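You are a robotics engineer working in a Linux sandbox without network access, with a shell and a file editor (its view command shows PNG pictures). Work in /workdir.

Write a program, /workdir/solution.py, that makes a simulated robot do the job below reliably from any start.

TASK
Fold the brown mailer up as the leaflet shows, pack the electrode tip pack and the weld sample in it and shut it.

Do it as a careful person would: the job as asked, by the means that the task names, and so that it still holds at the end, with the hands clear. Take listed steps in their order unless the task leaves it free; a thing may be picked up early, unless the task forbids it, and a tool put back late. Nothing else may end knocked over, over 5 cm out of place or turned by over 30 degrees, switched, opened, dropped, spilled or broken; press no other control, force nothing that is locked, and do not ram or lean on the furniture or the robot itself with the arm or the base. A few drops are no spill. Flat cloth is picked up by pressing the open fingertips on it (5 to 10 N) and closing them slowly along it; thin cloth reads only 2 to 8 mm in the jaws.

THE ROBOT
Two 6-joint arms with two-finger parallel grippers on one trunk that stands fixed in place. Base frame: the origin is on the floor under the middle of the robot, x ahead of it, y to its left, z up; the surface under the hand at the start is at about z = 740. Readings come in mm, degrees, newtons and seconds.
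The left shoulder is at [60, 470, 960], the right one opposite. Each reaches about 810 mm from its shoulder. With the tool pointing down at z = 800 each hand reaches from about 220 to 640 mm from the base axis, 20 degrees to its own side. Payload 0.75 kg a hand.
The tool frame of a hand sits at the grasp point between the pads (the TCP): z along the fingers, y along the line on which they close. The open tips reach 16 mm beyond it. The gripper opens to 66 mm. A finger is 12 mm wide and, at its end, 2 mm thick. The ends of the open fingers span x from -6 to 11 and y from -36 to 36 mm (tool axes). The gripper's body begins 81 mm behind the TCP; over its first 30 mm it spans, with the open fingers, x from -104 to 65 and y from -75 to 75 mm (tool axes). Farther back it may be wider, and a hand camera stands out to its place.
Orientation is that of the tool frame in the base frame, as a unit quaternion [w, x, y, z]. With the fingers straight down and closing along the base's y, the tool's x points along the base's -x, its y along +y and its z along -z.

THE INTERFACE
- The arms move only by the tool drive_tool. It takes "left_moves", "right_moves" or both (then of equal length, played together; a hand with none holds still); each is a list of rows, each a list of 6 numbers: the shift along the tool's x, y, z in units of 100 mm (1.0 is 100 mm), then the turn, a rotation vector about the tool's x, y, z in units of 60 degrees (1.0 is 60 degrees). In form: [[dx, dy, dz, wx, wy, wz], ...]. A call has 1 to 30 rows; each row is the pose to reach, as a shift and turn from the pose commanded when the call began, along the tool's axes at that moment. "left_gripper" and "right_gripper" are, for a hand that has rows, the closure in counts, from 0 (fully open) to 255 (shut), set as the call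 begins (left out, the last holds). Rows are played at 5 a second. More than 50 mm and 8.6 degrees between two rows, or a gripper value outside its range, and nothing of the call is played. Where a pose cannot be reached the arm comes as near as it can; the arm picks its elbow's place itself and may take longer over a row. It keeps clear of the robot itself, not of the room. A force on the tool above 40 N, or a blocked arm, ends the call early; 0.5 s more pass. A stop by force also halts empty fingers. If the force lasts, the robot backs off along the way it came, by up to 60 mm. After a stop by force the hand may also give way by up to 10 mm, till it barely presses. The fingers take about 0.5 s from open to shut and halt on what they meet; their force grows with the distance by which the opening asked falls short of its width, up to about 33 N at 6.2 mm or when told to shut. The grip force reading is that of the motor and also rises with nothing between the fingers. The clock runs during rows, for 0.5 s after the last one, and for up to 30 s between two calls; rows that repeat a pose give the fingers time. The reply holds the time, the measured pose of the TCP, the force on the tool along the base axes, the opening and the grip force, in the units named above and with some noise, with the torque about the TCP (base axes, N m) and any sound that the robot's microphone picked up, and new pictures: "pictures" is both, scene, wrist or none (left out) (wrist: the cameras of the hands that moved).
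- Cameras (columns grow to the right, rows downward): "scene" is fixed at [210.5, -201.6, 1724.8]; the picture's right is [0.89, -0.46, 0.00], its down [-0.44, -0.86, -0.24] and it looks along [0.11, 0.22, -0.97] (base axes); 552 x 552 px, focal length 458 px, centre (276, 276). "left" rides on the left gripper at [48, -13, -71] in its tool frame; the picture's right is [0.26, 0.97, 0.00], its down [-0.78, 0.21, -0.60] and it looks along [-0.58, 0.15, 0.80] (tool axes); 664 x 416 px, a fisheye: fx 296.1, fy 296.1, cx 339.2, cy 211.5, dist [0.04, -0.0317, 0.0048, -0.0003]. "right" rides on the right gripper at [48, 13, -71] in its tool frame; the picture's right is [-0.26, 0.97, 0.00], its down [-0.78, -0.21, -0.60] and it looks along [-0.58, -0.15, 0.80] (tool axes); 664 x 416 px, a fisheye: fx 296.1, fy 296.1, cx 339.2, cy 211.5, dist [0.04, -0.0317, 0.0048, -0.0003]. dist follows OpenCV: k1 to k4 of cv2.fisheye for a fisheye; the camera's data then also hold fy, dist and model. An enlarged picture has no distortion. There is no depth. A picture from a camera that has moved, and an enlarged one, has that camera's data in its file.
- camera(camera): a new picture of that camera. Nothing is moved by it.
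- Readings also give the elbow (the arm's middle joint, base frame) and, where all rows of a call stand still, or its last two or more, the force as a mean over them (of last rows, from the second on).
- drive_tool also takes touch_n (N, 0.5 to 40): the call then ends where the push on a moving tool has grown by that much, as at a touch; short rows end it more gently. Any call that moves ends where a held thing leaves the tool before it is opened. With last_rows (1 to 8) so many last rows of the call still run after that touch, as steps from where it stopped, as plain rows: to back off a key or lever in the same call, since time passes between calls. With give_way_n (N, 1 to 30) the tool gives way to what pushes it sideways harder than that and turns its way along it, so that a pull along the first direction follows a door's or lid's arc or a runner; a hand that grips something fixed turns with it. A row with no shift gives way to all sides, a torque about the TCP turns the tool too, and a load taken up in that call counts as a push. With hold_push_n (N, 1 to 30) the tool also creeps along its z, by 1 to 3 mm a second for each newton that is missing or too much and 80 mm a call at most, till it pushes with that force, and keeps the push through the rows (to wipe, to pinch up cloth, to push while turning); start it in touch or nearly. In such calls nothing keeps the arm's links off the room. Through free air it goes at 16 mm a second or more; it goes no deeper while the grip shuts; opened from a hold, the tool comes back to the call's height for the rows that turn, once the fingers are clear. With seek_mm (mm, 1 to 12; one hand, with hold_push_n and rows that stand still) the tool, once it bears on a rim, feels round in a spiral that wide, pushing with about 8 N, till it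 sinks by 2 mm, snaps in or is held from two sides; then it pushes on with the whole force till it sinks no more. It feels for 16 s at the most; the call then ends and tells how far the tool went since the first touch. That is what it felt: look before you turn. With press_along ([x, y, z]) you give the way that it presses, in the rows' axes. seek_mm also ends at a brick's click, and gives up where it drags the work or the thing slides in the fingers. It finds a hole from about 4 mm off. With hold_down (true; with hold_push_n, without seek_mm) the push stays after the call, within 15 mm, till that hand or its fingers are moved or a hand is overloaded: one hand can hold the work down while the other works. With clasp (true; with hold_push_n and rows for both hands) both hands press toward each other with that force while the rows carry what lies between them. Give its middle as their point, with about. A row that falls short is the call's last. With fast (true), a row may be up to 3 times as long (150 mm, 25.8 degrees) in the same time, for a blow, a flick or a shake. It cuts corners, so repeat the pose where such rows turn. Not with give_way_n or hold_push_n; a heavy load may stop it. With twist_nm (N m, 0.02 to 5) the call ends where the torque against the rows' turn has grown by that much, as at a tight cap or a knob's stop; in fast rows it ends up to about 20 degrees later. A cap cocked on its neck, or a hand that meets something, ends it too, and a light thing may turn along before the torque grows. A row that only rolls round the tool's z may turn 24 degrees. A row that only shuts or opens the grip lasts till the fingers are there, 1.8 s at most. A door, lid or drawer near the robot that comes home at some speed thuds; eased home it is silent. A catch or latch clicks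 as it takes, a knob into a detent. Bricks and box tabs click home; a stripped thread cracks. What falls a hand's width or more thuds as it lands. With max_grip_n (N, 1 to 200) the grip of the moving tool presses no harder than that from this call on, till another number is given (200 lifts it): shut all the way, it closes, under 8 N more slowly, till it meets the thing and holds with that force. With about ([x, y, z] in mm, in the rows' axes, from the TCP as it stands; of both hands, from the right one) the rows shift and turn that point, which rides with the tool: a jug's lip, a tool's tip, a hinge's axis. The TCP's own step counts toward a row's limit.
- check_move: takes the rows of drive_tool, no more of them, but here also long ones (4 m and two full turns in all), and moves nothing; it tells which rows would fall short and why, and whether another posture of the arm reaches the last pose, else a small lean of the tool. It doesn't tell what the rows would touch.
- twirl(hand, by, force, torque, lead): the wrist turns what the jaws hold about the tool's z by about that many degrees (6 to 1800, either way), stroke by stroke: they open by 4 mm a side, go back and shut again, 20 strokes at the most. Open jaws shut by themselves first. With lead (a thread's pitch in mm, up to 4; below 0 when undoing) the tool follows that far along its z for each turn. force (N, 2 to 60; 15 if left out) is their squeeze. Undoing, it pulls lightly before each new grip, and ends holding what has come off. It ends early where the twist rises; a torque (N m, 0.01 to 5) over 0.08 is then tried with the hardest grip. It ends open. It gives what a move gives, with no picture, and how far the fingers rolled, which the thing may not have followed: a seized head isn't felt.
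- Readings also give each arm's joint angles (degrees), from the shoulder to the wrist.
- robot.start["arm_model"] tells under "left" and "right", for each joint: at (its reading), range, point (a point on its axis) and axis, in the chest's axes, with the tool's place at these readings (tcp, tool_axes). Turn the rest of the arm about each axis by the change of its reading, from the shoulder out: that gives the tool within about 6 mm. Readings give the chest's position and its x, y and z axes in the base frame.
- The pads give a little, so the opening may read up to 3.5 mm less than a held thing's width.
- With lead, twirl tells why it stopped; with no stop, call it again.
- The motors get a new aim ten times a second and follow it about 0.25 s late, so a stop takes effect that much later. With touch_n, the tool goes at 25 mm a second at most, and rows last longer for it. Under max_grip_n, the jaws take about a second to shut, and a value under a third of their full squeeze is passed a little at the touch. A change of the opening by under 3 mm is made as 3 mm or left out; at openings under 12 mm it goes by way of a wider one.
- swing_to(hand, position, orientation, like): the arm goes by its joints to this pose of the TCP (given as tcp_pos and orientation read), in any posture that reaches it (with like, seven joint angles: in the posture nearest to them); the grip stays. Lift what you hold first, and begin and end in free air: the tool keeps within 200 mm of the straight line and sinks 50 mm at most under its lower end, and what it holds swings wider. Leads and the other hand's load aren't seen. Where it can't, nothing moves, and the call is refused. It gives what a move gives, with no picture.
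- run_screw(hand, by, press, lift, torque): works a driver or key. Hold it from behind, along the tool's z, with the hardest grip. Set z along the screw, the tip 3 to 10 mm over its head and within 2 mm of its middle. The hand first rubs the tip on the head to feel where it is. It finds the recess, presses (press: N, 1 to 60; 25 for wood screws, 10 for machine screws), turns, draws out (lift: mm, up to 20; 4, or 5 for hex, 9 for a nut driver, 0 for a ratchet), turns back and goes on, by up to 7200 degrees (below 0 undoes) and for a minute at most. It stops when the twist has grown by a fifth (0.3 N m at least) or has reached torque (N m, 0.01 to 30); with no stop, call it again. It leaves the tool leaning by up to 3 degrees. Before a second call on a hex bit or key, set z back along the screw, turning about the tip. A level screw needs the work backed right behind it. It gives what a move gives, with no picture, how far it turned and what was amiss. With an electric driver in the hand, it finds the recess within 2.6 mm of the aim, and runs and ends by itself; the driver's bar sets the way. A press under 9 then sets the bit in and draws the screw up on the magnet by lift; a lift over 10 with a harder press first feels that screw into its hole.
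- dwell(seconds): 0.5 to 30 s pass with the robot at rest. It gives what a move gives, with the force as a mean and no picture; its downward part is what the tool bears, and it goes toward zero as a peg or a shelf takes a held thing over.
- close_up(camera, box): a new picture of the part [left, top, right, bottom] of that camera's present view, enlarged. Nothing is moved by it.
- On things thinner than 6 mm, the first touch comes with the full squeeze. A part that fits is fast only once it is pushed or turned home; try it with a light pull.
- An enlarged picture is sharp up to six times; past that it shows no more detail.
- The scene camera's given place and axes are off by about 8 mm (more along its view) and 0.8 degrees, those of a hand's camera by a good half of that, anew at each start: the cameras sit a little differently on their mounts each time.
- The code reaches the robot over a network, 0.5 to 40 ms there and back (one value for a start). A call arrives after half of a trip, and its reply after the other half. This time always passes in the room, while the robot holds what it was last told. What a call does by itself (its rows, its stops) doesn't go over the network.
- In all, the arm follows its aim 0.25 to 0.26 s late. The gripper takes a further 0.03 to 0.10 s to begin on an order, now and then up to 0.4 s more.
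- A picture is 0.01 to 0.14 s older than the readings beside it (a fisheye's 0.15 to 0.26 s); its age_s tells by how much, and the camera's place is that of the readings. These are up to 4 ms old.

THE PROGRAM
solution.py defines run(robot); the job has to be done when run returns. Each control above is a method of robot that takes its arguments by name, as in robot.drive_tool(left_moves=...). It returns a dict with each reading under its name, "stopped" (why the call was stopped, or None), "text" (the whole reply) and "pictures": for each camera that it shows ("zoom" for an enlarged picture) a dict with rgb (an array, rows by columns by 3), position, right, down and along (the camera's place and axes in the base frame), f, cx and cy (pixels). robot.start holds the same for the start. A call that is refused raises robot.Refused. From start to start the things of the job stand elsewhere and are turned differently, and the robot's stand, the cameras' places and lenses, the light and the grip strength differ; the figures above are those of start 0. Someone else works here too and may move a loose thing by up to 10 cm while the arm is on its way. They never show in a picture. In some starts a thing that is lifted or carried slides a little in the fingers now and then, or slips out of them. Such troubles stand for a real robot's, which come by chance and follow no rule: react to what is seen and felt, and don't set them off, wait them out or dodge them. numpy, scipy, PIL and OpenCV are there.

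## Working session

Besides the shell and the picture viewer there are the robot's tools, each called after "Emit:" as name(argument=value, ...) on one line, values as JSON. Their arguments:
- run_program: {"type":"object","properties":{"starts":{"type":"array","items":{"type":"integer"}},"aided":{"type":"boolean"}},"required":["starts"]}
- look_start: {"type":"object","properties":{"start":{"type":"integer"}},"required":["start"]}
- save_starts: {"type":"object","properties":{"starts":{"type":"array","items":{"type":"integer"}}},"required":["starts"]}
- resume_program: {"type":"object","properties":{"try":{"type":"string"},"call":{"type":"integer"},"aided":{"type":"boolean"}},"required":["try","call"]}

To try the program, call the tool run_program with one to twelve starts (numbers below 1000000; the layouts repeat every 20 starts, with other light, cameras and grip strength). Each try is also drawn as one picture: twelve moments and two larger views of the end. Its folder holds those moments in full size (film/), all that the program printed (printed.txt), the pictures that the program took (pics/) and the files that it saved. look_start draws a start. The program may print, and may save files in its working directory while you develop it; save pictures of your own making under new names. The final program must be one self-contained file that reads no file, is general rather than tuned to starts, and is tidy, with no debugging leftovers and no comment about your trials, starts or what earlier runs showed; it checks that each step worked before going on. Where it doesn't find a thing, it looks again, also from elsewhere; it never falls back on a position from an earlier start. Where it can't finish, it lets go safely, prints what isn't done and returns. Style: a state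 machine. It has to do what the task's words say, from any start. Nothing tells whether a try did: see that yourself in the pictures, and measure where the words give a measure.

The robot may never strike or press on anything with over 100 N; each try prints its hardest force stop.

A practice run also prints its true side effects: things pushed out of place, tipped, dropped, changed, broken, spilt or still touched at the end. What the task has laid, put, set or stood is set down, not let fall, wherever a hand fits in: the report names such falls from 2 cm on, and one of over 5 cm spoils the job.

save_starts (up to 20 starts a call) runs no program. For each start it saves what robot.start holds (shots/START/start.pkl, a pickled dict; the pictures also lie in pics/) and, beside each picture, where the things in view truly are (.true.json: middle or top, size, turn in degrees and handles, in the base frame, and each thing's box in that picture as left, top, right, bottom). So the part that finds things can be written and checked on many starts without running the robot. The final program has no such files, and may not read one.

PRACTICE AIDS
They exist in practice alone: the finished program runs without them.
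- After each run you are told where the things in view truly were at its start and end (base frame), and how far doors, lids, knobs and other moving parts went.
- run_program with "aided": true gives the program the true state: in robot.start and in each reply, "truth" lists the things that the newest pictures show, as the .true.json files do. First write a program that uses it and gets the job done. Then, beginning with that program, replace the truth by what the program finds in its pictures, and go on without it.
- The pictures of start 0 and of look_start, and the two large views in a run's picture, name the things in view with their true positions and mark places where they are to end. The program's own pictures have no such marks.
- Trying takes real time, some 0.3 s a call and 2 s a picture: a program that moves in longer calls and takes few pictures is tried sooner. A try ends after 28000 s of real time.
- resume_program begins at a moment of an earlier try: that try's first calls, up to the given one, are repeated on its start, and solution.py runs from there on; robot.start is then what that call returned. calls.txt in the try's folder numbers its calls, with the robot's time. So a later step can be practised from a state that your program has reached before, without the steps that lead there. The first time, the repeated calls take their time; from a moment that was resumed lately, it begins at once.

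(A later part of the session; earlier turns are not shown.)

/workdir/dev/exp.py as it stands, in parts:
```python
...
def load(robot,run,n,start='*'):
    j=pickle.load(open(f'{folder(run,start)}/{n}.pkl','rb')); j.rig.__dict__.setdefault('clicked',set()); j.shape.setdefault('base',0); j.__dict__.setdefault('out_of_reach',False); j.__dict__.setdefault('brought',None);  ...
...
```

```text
lock the right side wall
see the mailer
lock the left side wall
see the mailer
fold the left wing
see the mailer
fold the right wing
see the mailer
fold the tuck flap
see the mailer
pack the electrode tip pack
trying to pack the electrode tip pack: the jaws do not hold the electrode tip pack
see the mailer
pack the electrode tip pack
see the mailer
pack the weld sample
see the mailer
shut the lid
see the mailer
done: the mailer is folded, packed and shut

start 122: the program ran to its end; ended at 892 s after 576 calls; force stops 0; side effects: none; picture: runs/078_start122/film.png
truly, at the start (base frame, mm): brown mailer middle [363.0, 127.0, 741.0], turned 38.0 degrees; electrode tip pack middle [400.0, -275.0, 748.0], turned -136.0 degrees; brown mailer inside top [360.0, 130.0, 743.0], turned 38.0 degrees; weld sample middle [440.0, 329.0, 748.0], turned 46.0 degrees; brown mailer left front ear middle [330.0, 7.0, 741.0], turned to -0.0 degrees (shut 90.0, open 0.0); brown mailer right back ear middle [396.0, 247.0, 741.0], turned to 0.0 degrees (shut 90.0, open 0.0); brown mailer right wall top middle [477.0, 216.0, 741.0], turned to -0.0 degrees (shut 90.0, open 0.0); brown mailer right inner wall middle [502.0, 236.0, 741.0], turned to -0.0 degrees (shut 90.0, open 0.0); brown mailer right outer wall middle [451.0, 196.0, 741.0], turned to -0.0 degrees (shut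 90.0, open 0.0); brown mailer right lid wing middle [344.0, 302.0, 741.0], turned to 0.0 degrees (shut 90.0, open 0.0); brown mailer left wall top middle [249.0, 38.0, 741.0], turned to -0.0 degrees (shut 90.0, open 0.0); brown mailer left inner wall middle [224.0, 18.0, 741.0], turned to -0.0 degrees (shut 90.0, open 0.0); brown mailer left outer wall middle [274.0, 58.0, 741.0], turned to -0.0 degrees (shut 90.0, open 0.0); brown mailer front wall middle [409.0, 68.0, 741.0], turned to 0.0 degrees (shut 90.0, open 0.0); brown mailer back wall middle [316.0, 187.0, 741.0], turned to -0.0 degrees (shut 90.0, open 0.0); brown mailer right front ear middle [487.0, 131.0, 741.0], turned to -0.0 degrees (shut 90.0, open 0.0)
truly, at the end (base frame, mm): brown mailer right wall top middle [375.0, -84.0, 800.0], turned to 80.2 degrees (shut 90.0, open 0.0); brown mailer left wall top middle [374.0, 76.0, 800.0], turned to 81.9 degrees (shut 90.0, open 0.0); brown mailer right outer wall middle [375.0, -87.0, 771.0], turned to 89.6 degrees (shut 90.0, open 0.0); brown mailer left outer wall middle [374.0, 80.0, 771.0], turned to 89.6 degrees (shut 90.0, open 0.0); brown mailer right inner wall middle [375.0, -80.0, 772.0], turned to 99.0 degrees (shut 90.0, open 0.0); brown mailer right lid wing middle [377.0, -74.0, 777.0], turned to 93.9 degrees (shut 90.0, open 0.0); brown mailer left inner wall middle [374.0, 73.0, 772.0], turned to 97.4 degrees (shut 90.0, open 0.0); brown mailer left lid wing middle [376.0, 67.0, 777.0], turned to 93.8 degrees (shut 90.0, open 0.0); brown mailer lid middle [375.0, -4.0, 797.0], turned to 91.5 degrees (shut 90.0, open 0.0); brown mailer front wall middle [328.0, -4.0, 770.0], turned to 89.2 degrees (shut 90.0, open 0.0); brown mailer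 tuck flap middle [331.0, -4.0, 770.0], turned to 88.0 degrees (shut 90.0, open 0.0); brown mailer back wall middle [420.0, -3.0, 771.0], turned to 91.2 degrees (shut 90.0, open 0.0); leaflet middle [751.0, 148.0, 873.0], turned -94.0 degrees
truly, parts that move: brown mailer left front ear turns from 90 (shut) to 0 (open) degrees: -0 at the start, -10.3 to 172 on the way, 89.9 at the end; brown mailer right back ear turns from 90 (shut) to 0 (open) degrees: 0 at the start, -28.6 to 172 on the way, 89.4 at the end; brown mailer right wall top turns from 90 (shut) to 0 (open) degrees: -0 at the start, -0.1 to 94.8 on the way, 80.2 at the end; brown mailer right inner wall turns from 90 (shut) to 0 (open) degrees: -0 at the start, -0 to 110.6 on the way, 99 at the end; brown mailer right outer wall turns from 90 (shut) to 0 (open) degrees: -0 at the start, -2.2 to 90.6 on the way, 89.6 at the end; brown mailer right lid wing turns from 90 (shut) to 0 (open) degrees: 0 at the start, 0 to 172 on the way, 93.9 at the end; brown mailer left wall top turns from 90 (shut) to 0 (open) degrees: -0 at the start, -1.3 to 99.2 on the way, 81.9 at the end; brown mailer left inner wall turns from 90 (shut) to 0 (open) degrees: -0 at the start, -0.5 to 109.6 on the way, 97.4 at the end
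calibrate the cameras
put the weld sample aside
put the electrode tip pack aside
see the mailer
turn the blank sideways
see the mailer
raise the front wall
see the mailer
raise the back wall
see the mailer
turn the front to the robot
see the mailer
fold the left ears
see the mailer
fold the right ears
see the mailer
lock the right side wall
see the mailer
lock the left side wall
see the mailer
fold the left wing
see the mailer
fold the right wing
see the mailer
fold the tuck flap
see the mailer
pack the electrode tip pack
see the mailer
pack the weld sample
trying to pack the weld sample: the jaws do not hold the weld sample
see the mailer
pack the weld sample
see the mailer
shut the lid
see the mailer
done: the mailer is folded, packed and shut

start 123: the program ran to its end; ended at 862 s after 547 calls; force stops 0; side effects: none; picture: runs/078_start123/film.png
truly, at the start (base frame, mm): brown mailer middle [336.0, -30.0, 741.0], turned -12.0 degrees; electrode tip pack middle [292.0, -233.0, 748.0], turned 71.0 degrees; brown mailer inside top [337.0, -26.0, 743.0], turned -12.0 degrees; weld sample middle [391.0, 254.0, 748.0], turned 14.0 degrees; brown mailer front wall middle [321.0, -104.0, 741.0], turned to 0.0 degrees (shut 90.0, open 0.0); brown mailer right front ear middle [419.0, -123.0, 741.0], turned to -0.0 degrees (shut 90.0, open 0.0); brown mailer left front ear middle [224.0, -82.0, 741.0], turned to -0.0 degrees (shut 90.0, open 0.0); brown mailer right outer wall middle [447.0, -53.0, 741.0], turned to -0.0 degrees (shut 90.0, open 0.0); brown mailer left outer wall middle [226.0, -7.0, 741.0], turned to -0.0 degrees (shut 90.0, open 0.0); brown mailer right wall top middle [478.0, -59.0, 741.0], turned to -0.0 degrees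 (shut 90.0, open 0.0); brown mailer left lid wing middle [276.0, 135.0, 741.0], turned to 0.0 degrees (shut 90.0, open 0.0); brown mailer left back ear middle [253.0, 63.0, 741.0], turned to 0.0 degrees (shut 90.0, open 0.0); brown mailer back wall middle [352.0, 44.0, 741.0], turned to -0.0 degrees (shut 90.0, open 0.0); brown mailer left wall top middle [195.0, -1.0, 741.0], turned to -0.0 degrees (shut 90.0, open 0.0); brown mailer lid middle [367.0, 116.0, 741.0], turned to -0.0 degrees (shut 90.0, open 0.0); brown mailer right inner wall middle [509.0, -66.0, 741.0], turned to -0.0 degrees (shut 90.0, open 0.0)
truly, at the end (base frame, mm): brown mailer middle [382.0, -1.0, 741.0], turned -91.0 degrees; brown mailer left wall top middle [383.0, 79.0, 800.0], turned to 80.8 degrees (shut 90.0, open 0.0); brown mailer right wall top middle [380.0, -81.0, 800.0], turned to 79.2 degrees (shut 90.0, open 0.0); brown mailer left outer wall middle [383.0, 82.0, 771.0], turned to 89.6 degrees (shut 90.0, open 0.0); brown mailer right outer wall middle [380.0, -85.0, 771.0], turned to 89.6 degrees (shut 90.0, open 0.0); brown mailer left inner wall middle [383.0, 75.0, 772.0], turned to 98.4 degrees (shut 90.0, open 0.0); brown mailer right inner wall middle [380.0, -78.0, 773.0], turned to 100.0 degrees (shut 90.0, open 0.0); brown mailer left lid wing middle [385.0, 69.0, 777.0], turned to 95.3 degrees (shut 90.0, open 0.0); brown mailer right lid wing middle [382.0, -71.0, 777.0], turned to 95.1 degrees (shut 90.0, open 0.0); brown mailer lid middle [382.0, -1.0, 797.0], turned to 91.5 degrees (shut 90.0, open 0.0); brown mailer front wall middle [335.0, 0.0, 770.0], turned to 89.2 degrees (shut 90.0, open 0.0); brown mailer tuck flap middle [338.0, 0.0, 770.0], turned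 to 88.0 degrees (shut 90.0, open 0.0); brown mailer back wall middle [428.0, -2.0, 771.0], turned to 91.2 degrees (shut 90.0, open 0.0); leaflet middle [719.0, 133.0, 873.0], turned -81.0 degrees
truly, parts that move: brown mailer front wall turns from 90 (shut) to 0 (open) degrees: 0 at the start, 0 to 140.5 on the way, 89.2 at the end; brown mailer right front ear turns from 90 (shut) to 0 (open) degrees: -0 at the start, -11.9 to 172 on the way, 89.4 at the end; brown mailer left front ear turns from 90 (shut) to 0 (open) degrees: -0 at the start, -11.9 to 172 on the way, 89.9 at the end; brown mailer right outer wall turns from 90 (shut) to 0 (open) degrees: -0 at the start, -1.3 to 90.6 on the way, 89.6 at the end; brown mailer left outer wall turns from 90 (shut) to 0 (open) degrees: -0 at the start, -0 to 90.6 on the way, 89.6 at the end; brown mailer right wall top turns from 90 (shut) to 0 (open) degrees: -0 at the start, -0 to 91.7 on the way, 79.2 at the end; brown mailer left lid wing turns from 90 (shut) to 0 (open) degrees: 0 at the start, 0 to 172 on the way, 95.3 at the end; brown mailer left back ear turns from 90 (shut) to 0 (open) degrees: 0 at the start, -30.8 to 172 on the way, 90 at the end
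calibrate the cameras
put the weld sample aside
put the electrode tip pack aside
see the mailer
turn the blank sideways
see the mailer
raise the front wall
see the mailer
raise the back wall
see the mailer
turn the front to the robot
see the mailer
fold the left ears
see the mailer
fold the right ears
see the mailer
lock the right side wall
see the mailer
lock the left side wall
see the mailer
fold the left wing
see the mailer
fold the right wing
see the mailer
fold the tuck flap
see the mailer
pack the electrode tip pack
see the mailer
pack the weld sample
see the mailer
shut the lid
see the mailer
done: the mailer is folded, packed and shut
```

```bash
cd /workdir && cat /tmp/before.py && python3 /tmp/before.py 078 && ls runs/078_start121 && cmp solution.py solution_v3.py && echo same
```

```text
import sys,cv2,numpy as np,glob
run=sys.argv[1]; ims=[]
for d in sorted(glob.glob(f'/workdir/runs/{run}_start*')):
    ns=sorted(int(f.split("/")[-1].split("_")[0]) for f in glob.glob(d+"/pics/*_zoom.png")); ns=list(map(str,ns))
    n=ns[-3]
    f=glob.glob(f'{d}/pics/{int(n):03d}_zoom.png')[0]
    im=cv2.imread(f); h,w=im.shape[:2]; im=im[h//4:3*h//4,w//4:3*w//4]
    im=(255*(im/255.)**.75).astype(np.uint8)
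    im=cv2.resize(im,(330,330),interpolation=cv2.INTER_AREA); cv2.putText(im,d.split('start')[-1]+' #'+n,(5,18),0,.6,(0,255,255),2); ims.append(im)
while len(ims)%4: ims.append(ims[0]*0)
cv2.imwrite('/workdir/view/a.png',np.vstack([np.hstack(ims[i:i+4]) for i in range(0,len(ims),4)]))
calls.txt
film
film.png
pics
printed.txt
solution.py
same
```

View /workdir/view/a.png

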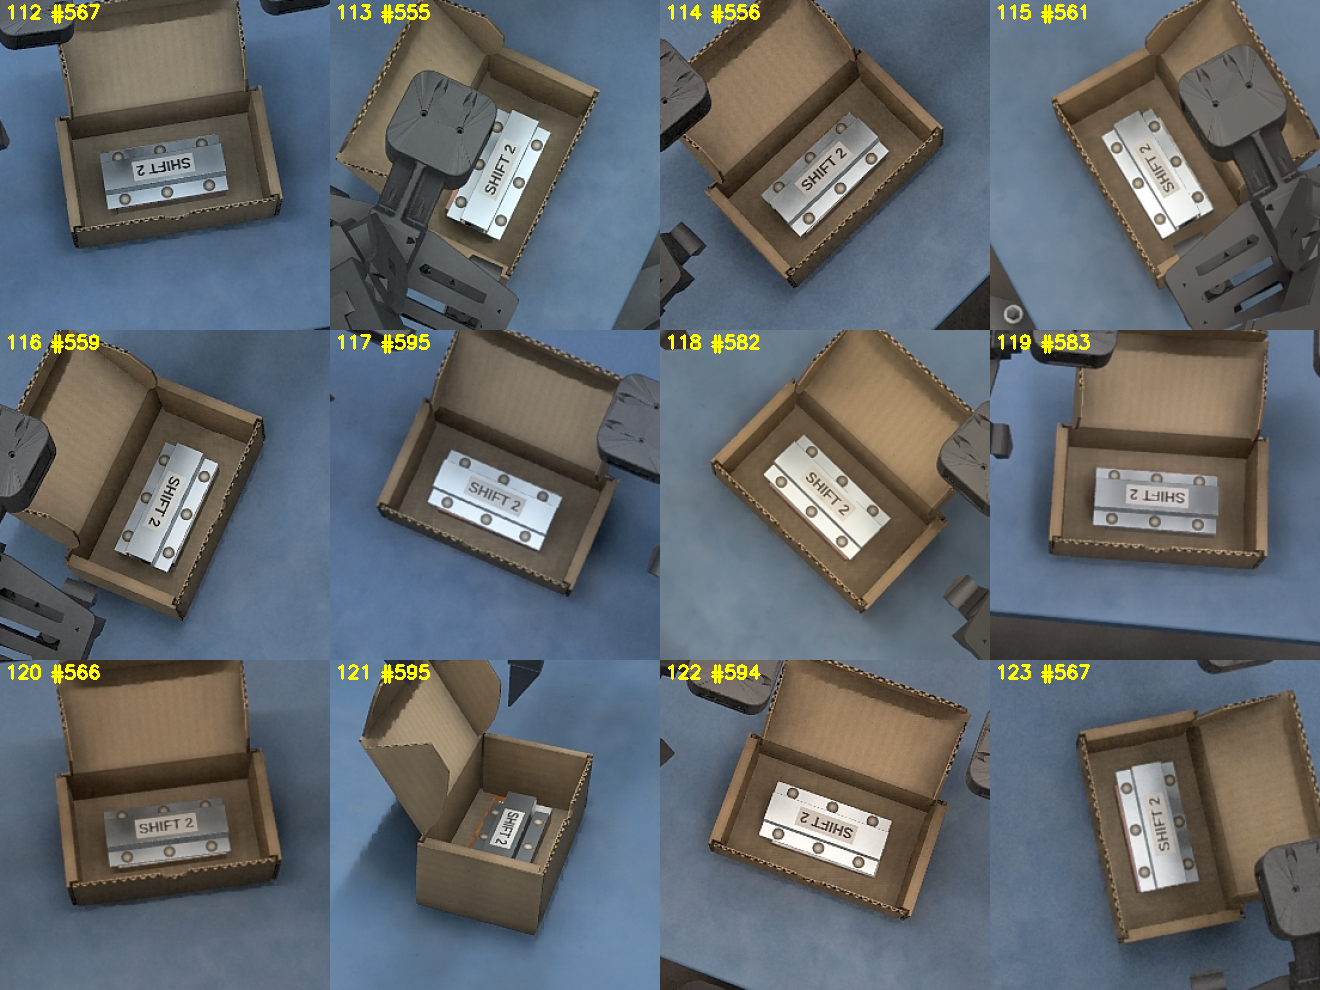

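View /workdir/runs/078_start122/film.png

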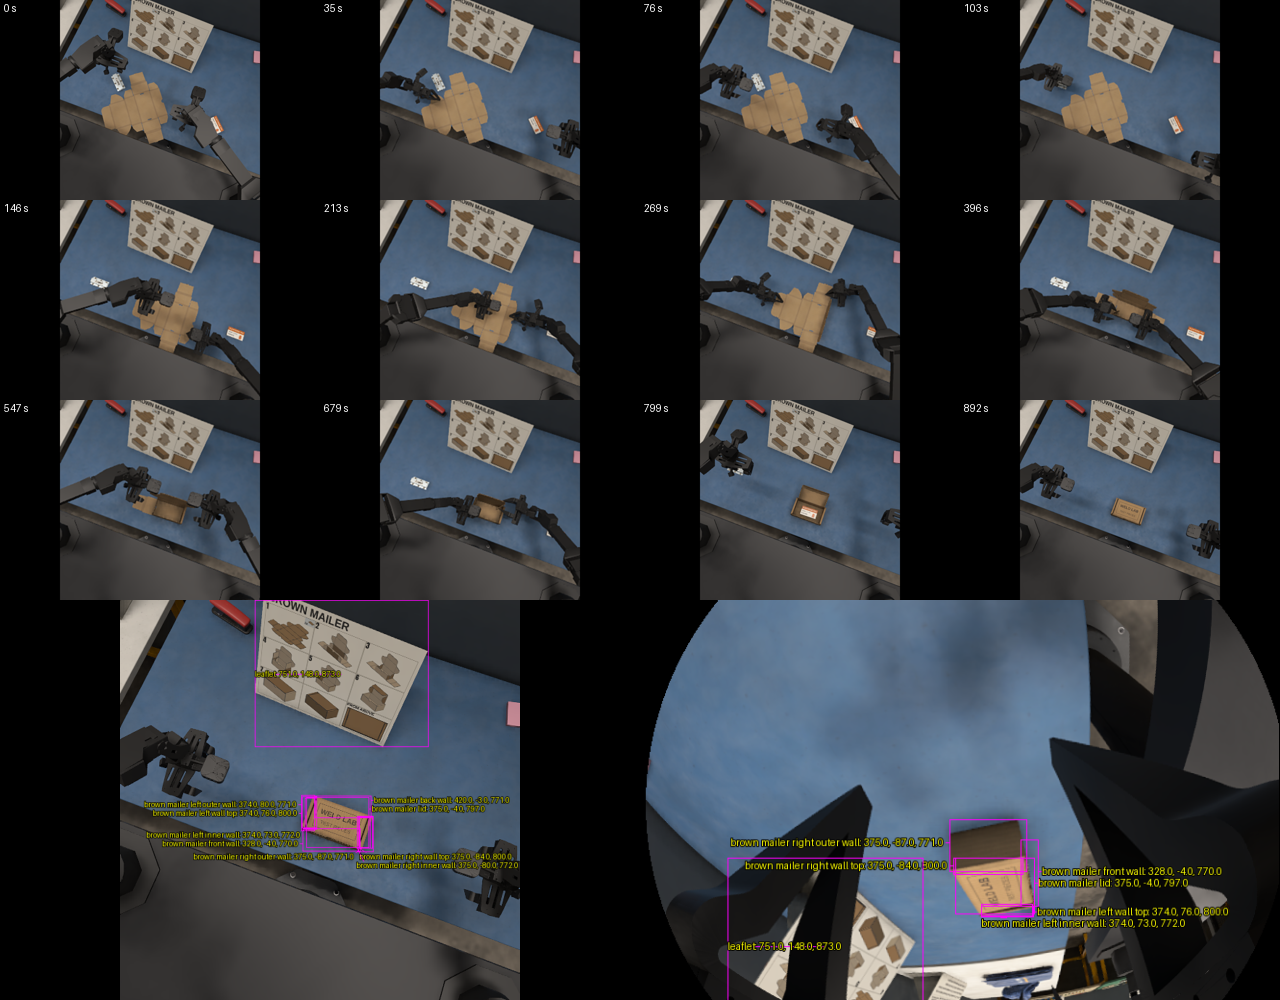

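```bash
cd /workdir && cat > /tmp/afterpack.py <<'EOF'
import sys,cv2,numpy as np,glob
run=sys.argv[1]; ims=[]
for d in sorted(glob.glob(f'/workdir/runs/{run}_start*')):
    ns=sorted(int(f.split("/")[-1].split("_")[0]) for f in glob.glob(d+"/pics/*_zoom.png"))
    n=ns[-5]
    im=cv2.imread(f'{d}/pics/{n:03d}_zoom.png'); h,w=im.shape[:2]; im=im[h//4:3*h//4,w//4:3*w//4]
    im=(255*(im/255.)**.75).astype(np.uint8)
    im=cv2.resize(im,(300,300),interpolation=cv2.INTER_AREA); cv2.putText(im,d.split('start')[-1]+' #'+str(n),(5,18),0,.6,(0,255,255),2); ims.append(im)
cv2.imwrite('/workdir/view/b.png',np.vstack([np.hstack(ims[i:i+4]) for i in range(0,len(ims),4)]))
EOF
python3 /tmp/afterpack.py 078; for s in 119 121 122; do echo == $s; ls runs/078_start$s/pics | grep png | tr '\n' ' '; echo; done; head -5 runs/078_start121/calls.txt | cut -c1-200; cat /tmp/sheet.py
```

```text
== 119
000_left.png 000_right.png 000_scene.png 003_scene.png 004_zoom.png 007_left.png 011_left.png 014_left.png 018_left.png 021_left.png 025_left.png 028_left.png 033_left.png 037_left.png 042_right.png 045_right.png 049_right.png 052_right.png 056_right.png 060_right.png 063_right.png 068_right.png 072_right.png 074_zoom.png 078_left.png 081_right.png 082_scene.png 085_left.png 089_right.png 090_scene.png 094_left.png 095_zoom.png 107_left.png 111_right.png 112_scene.png 115_left.png 118_right.png 119_scene.png 123_left.png 124_zoom.png 136_right.png 137_zoom.png 148_right.png 151_left.png 152_zoom.png 167_right.png 172_left.png 173_zoom.png 179_left.png 180_zoom.png 223_right.png 227_left.png 228_zoom.png 235_right.png 236_zoom.png 260_right.png 264_left.png 265_zoom.png 278_left.png 282_right.png 283_zoom.png 291_left.png 292_zoom.png 312_right.png 317_left.png 318_zoom.png 326_right.png 327_zoom.png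 347_left.png 352_right.png 353_zoom.png 361_right.png 362_zoom.png 397_left.png 401_right.png 402_zoom.png 410_left.png 411_zoom.png 446_right.png 450_left.png 451_zoom.png 460_left.png 461_zoom.png 474_right.png 478_left.png 479_zoom.png 488_right.png 489_zoom.png 502_left.png 506_right.png 507_zoom.png 516_right.png 517_zoom.png 532_right.png 536_left.png 537_zoom.png 542_right.png 543_zoom.png 556_right.png 559_left.png 560_zoom.png 565_left.png 566_zoom.png 579_left.png 582_right.png 583_zoom.png 589_right.png 590_zoom.png 608_right.png 612_left.png 613_zoom.png 
== 121
000_left.png 000_right.png 000_scene.png 003_scene.png 004_zoom.png 007_left.png 011_left.png 014_left.png 018_left.png 021_left.png 025_left.png 028_left.png 033_left.png 037_left.png 042_right.png 045_right.png 049_right.png 052_right.png 059_right.png 062_right.png 066_right.png 071_right.png 074_right.png 077_zoom.png 080_left.png 084_right.png 085_scene.png 088_left.png 092_right.png 093_scene.png 097_left.png 098_zoom.png 111_right.png 112_zoom.png 122_left.png 126_right.png 127_zoom.png 143_left.png 147_right.png 148_zoom.png 155_right.png 156_zoom.png 198_left.png 203_right.png 204_zoom.png 210_left.png 211_zoom.png 235_left.png 240_right.png 241_zoom.png 254_right.png 257_left.png 258_zoom.png 266_left.png 267_zoom.png 288_right.png 292_left.png 293_zoom.png 301_right.png 302_zoom.png 323_left.png 327_right.png 328_zoom.png 336_right.png 337_zoom.png 373_left.png 378_right.png 379_zoom.png 387_left.png 388_zoom.png 423_right.png 427_left.png 428_zoom.png 436_left.png 437_zoom.png 451_right.png 455_left.png 456_zoom.png 464_right.png 465_zoom.png 479_left.png 483_right.png 484_zoom.png 492_right.png 493_zoom.png 509_right.png 513_left.png 514_zoom.png 519_right.png 520_zoom.png 530_left.png 535_right.png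 536_zoom.png 539_left.png 542_right.png 543_scene.png 546_left.png 549_right.png 550_scene.png 555_right.png 556_zoom.png 568_right.png 571_left.png 572_zoom.png 577_left.png 578_zoom.png 591_left.png 594_right.png 595_zoom.png 601_right.png 602_zoom.png 620_right.png 624_left.png 625_zoom.png 
== 122
000_left.png 000_right.png 000_scene.png 003_scene.png 004_zoom.png 007_left.png 011_left.png 014_left.png 018_left.png 024_left.png 027_left.png 031_left.png 036_left.png 039_left.png 044_right.png 048_right.png 051_right.png 055_right.png 058_right.png 062_right.png 065_right.png 070_right.png 074_right.png 076_zoom.png 080_left.png 083_right.png 084_scene.png 087_left.png 091_right.png 092_scene.png 096_left.png 097_zoom.png 110_right.png 111_zoom.png 121_right.png 125_left.png 126_zoom.png 142_left.png 146_right.png 147_zoom.png 154_right.png 155_zoom.png 197_left.png 202_right.png 203_zoom.png 209_left.png 210_zoom.png 235_left.png 240_right.png 241_zoom.png 254_right.png 257_left.png 258_zoom.png 266_left.png 267_zoom.png 288_right.png 292_left.png 293_zoom.png 301_right.png 302_zoom.png 323_left.png 327_right.png 328_zoom.png 336_right.png 337_zoom.png 372_left.png 377_right.png 378_zoom.png 386_left.png 387_zoom.png 423_right.png 427_left.png 428_zoom.png 436_left.png 437_zoom.png 451_right.png 455_left.png 456_zoom.png 464_right.png 465_zoom.png 479_left.png 483_right.png 484_zoom.png 492_right.png 493_zoom.png 509_right.png 513_left.png 514_zoom.png 519_right.png 520_zoom.png 533_right.png 536_left.png 537_zoom.png 542_left.png 543_zoom.png 553_right.png 557_left.png 558_zoom.png 561_left.png 564_right.png 565_scene.png 568_left.png 571_right.png 572_scene.png 577_left.png 578_zoom.png 590_left.png 593_right.png 594_zoom.png 600_right.png 601_zoom.png 619_right.png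 623_left.png 624_zoom.png 
1 2.6 s swing_to
2 4.8 s swing_to
3 4.8 s camera
4 5.1 s close_up
5 7.2 s swing_to
import sys,cv2,numpy as np,glob
d=sys.argv[1]; ims=[]
for n in sys.argv[2:]:
    f=glob.glob(f'/workdir/runs/{d}/pics/{n}_*.png')+glob.glob(f'/workdir/runs/{d}/film/{n}*.png') if not n.startswith('f') else glob.glob(f'/workdir/runs/{d}/film/{n[1:]}_*.png')
    im=cv2.imread(f[0]); im=(255*(im/255.)**.75).astype(np.uint8); H=400
    im=cv2.resize(im,(int(im.shape[1]*H/im.shape[0]),H),interpolation=cv2.INTER_AREA); cv2.putText(im,n,(5,18),0,.6,(0,255,255),2); ims.append(im)
rows=[[]]
for im in ims:
    if sum(i.shape[1] for i in rows[-1])+im.shape[1]>1700: rows.append([])
    rows[-1].append(im)
rows=[np.hstack(r) for r in rows]; W=max(r.shape[1] for r in rows)
cv2.imwrite('/workdir/view/a.png',np.vstack([np.pad(r,((0,0),(0,W-r.shape[1]),(0,0))) for r in rows]))
```

View /workdir/view/b.png

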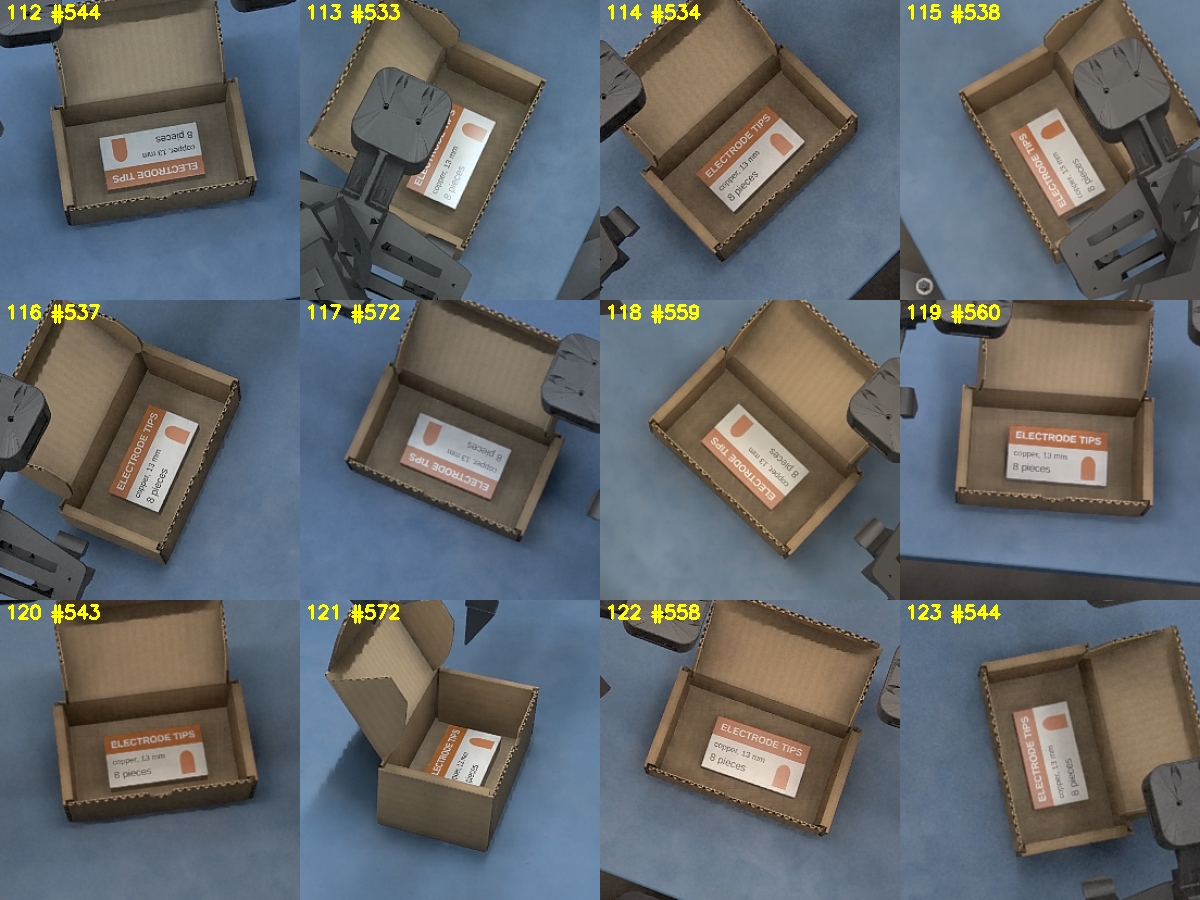

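```bash
cd /workdir && sed -n 94,108p runs/078_start119/calls.txt | tr '\n' ';'; echo; sed -n 519,531p runs/078_start121/calls.txt | tr '\n' ';'; echo; sed -n 542,554p runs/078_start122/calls.txt | tr '\n' ';'; echo; sed -n 515,535p runs/078_start120/calls.txt | tr '\n' ';'
python3 - <<'EOF'
import cv2,numpy as np
rows=[]
for s,ns in ((119,['090_scene','112_scene','095_zoom','124_zoom']),(121,['543_scene','550_scene','520_zoom','556_zoom']),(122,['565_scene','572_scene','543_zoom','578_zoom'])):
    r=[]
    for n in ns:
        im=cv2.imread(f'/workdir/runs/078_start{s}/pics/{n}.png'); im=(255*(im/255.)**.75).astype(np.uint8)
        im=cv2.resize(im,(320,320),interpolation=cv2.INTER_AREA); cv2.putText(im,f'{s} {n}',(5,18),0,.6,(0,255,255),2); r.append(im)
    rows.append(np.hstack(r))
cv2.imwrite('/workdir/view/a.png',np.vstack(rows))
EOF
```

```text
94 107.7 s dwell;95 107.7 s camera;96 107.7 s camera;97 109.3 s swing_to;98 110.3 s dwell;99 110.4 s camera;100 111.9 s swing_to;101 112.9 s dwell;102 112.9 s camera;103 113.0 s camera;104 115.6 s swing_to;105 115.6 s check_move;106 116.6 s dwell;107 116.6 s camera;108 116.7 s close_up;
519 794.8 s camera;520 796.4 s swing_to;521 797.5 s dwell;522 797.5 s camera;523 797.5 s close_up;524 800.0 s swing_to;525 801.6 s swing_to;526 801.6 s check_move;527 802.6 s dwell;528 802.6 s camera;529 802.7 s close_up;530 804.3 s drive_tool;531 805.8 s drive_tool;
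542 837.2 s swing_to;543 838.2 s dwell;544 838.2 s camera;545 838.3 s close_up;546 840.6 s swing_to;547 841.9 s drive_tool;548 843.7 s drive_tool;549 845.2 s drive_tool;550 846.2 s dwell;551 846.3 s camera;552 846.3 s close_up;553 848.7 s swing_to;554 850.0 s drive_tool;
515 796.6 s camera;516 796.6 s close_up;517 798.9 s swing_to;518 800.2 s drive_tool;519 801.9 s drive_tool;520 803.5 s drive_tool;521 804.5 s dwell;522 804.5 s camera;523 804.5 s close_up;524 806.9 s swing_to;525 808.2 s drive_tool;526 812.8 s drive_tool;527 815.8 s drive_tool;528 817.8 s drive_tool;529 821.3 s drive_tool;530 822.2 s drive_tool;531 830.7 s dwell;532 831.7 s drive_tool;533 833.0 s drive_tool;534 834.5 s drive_tool;535 836.1 s drive_tool;
```

View /workdir/view/a.png

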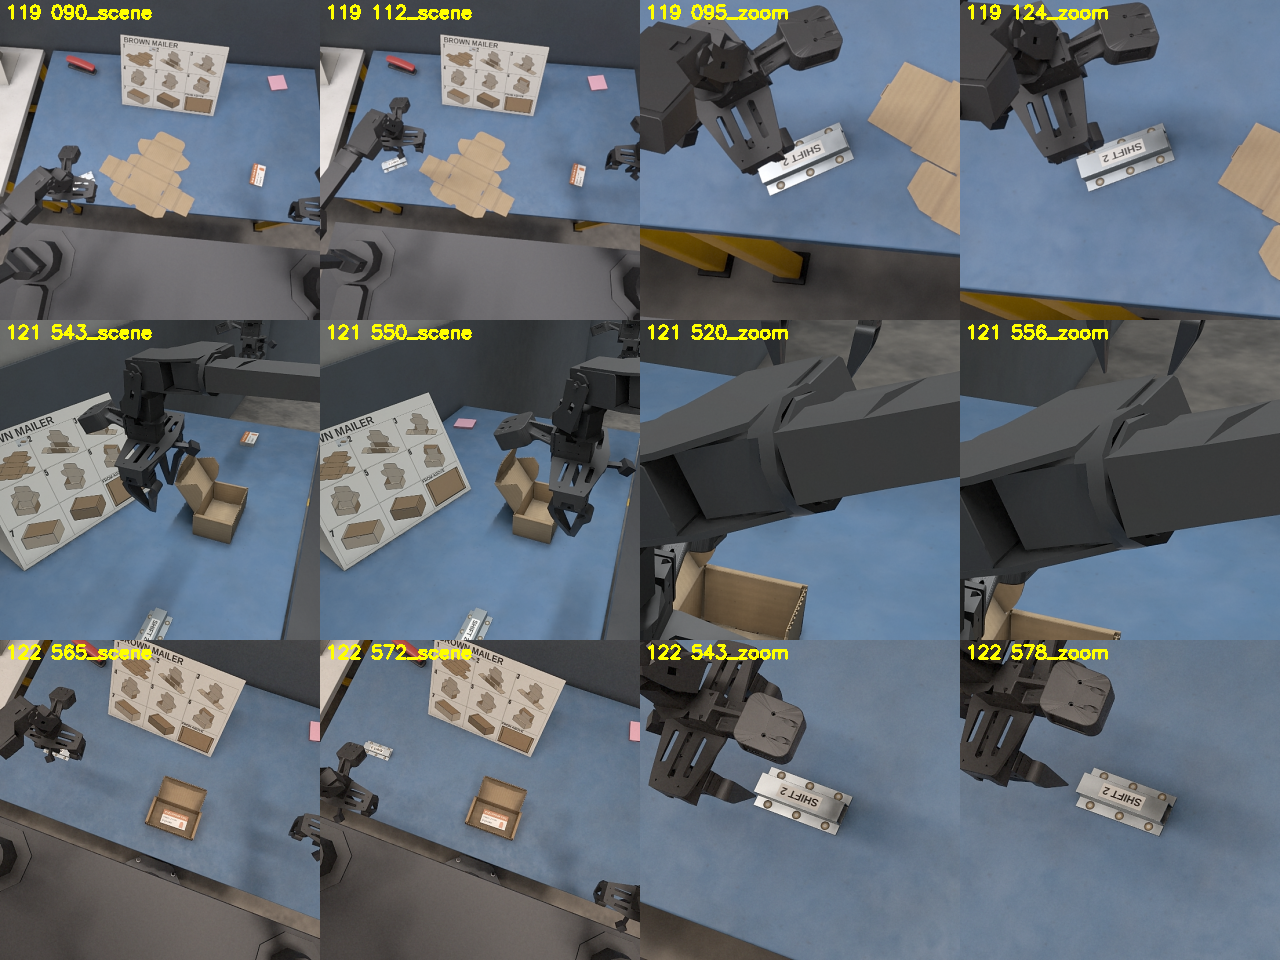

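```bash
cd /workdir && echo 119; sed -n 78,94p runs/078_start119/calls.txt | tr '\n' ';'; echo; echo 121; sed -n 472,492p runs/078_start121/calls.txt | tr '\n' ';'; echo; echo 122; sed -n 496,516p runs/078_start122/calls.txt | tr '\n' ';'; echo; grep -c . runs/078_start117/calls.txt; grep -il "thud\|fell\|drop" runs/078_start*/printed.txt
```

```text
119
78 90.3 s swing_to;79 90.4 s check_move;80 91.4 s dwell;81 91.4 s camera;82 91.4 s close_up;83 93.0 s drive_tool;84 94.5 s drive_tool;85 96.3 s drive_tool;86 97.4 s drive_tool;87 99.9 s drive_tool;88 101.0 s drive_tool;89 103.0 s swing_to;90 104.1 s drive_tool;91 105.1 s dwell;92 105.1 s camera;93 106.7 s swing_to;94 107.7 s dwell;
121
472 732.9 s close_up;473 734.3 s drive_tool;474 735.8 s drive_tool;475 737.6 s drive_tool;476 738.7 s drive_tool;477 741.2 s drive_tool;478 742.3 s drive_tool;479 744.8 s drive_tool;480 746.3 s swing_to;481 747.4 s dwell;482 747.4 s camera;483 749.0 s swing_to;484 750.2 s drive_tool;485 751.2 s dwell;486 751.2 s camera;487 751.2 s close_up;488 754.3 s swing_to;489 755.3 s dwell;490 755.3 s camera;491 757.3 s swing_to;492 758.3 s dwell;
122
496 775.9 s drive_tool;497 777.6 s drive_tool;498 778.8 s drive_tool;499 781.3 s drive_tool;500 782.5 s drive_tool;501 785.0 s drive_tool;502 786.6 s swing_to;503 787.6 s dwell;504 787.6 s camera;505 789.5 s swing_to;506 790.6 s drive_tool;507 791.6 s dwell;508 791.7 s camera;509 791.7 s close_up;510 794.8 s swing_to;511 795.8 s dwell;512 795.9 s camera;513 797.9 s swing_to;514 799.0 s dwell;515 799.0 s camera;516 799.0 s camera;
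575
```

```bash
cd /workdir && python3 - <<'EOF'
import json,numpy as np
for s,a,b in ((119,'095','124'),(121,'520','556'),(122,'543','578')):
    out=[]
    for n in (a,b):
        j=json.load(open(f'/workdir/runs/078_start{s}/pics/{n}_zoom.json'))
        import cv2
        h,w=cv2.imread(f'/workdir/runs/078_start{s}/pics/{n}_zoom.png').shape[:2]
        d=np.array(j['right'])*(w/2-j['cx'])/j['f']+np.array(j['down'])*(h/2-j['cy'])/j['f']+np.array(j['along'])
        p=np.array(j['position']); out.append(p+d*(740-p[2])/d[2])
    print(s,np.round(out[0]),np.round(out[1]),round(np.linalg.norm(out[0]-out[1])))
EOF
cmp solution.py runs/078_start123/solution.py && echo "solution.py is the tested one"; grep -n "open(\|truth\|import os\|pickle" solution.py
```

```text
119 [368. 415. 740.] [437. 461. 740.] 83
121 [ 411. -418.  740.] [ 427. -520.  740.] 103
122 [376. 431. 740.] [447. 489. 740.] 92
solution.py is the tested one
```

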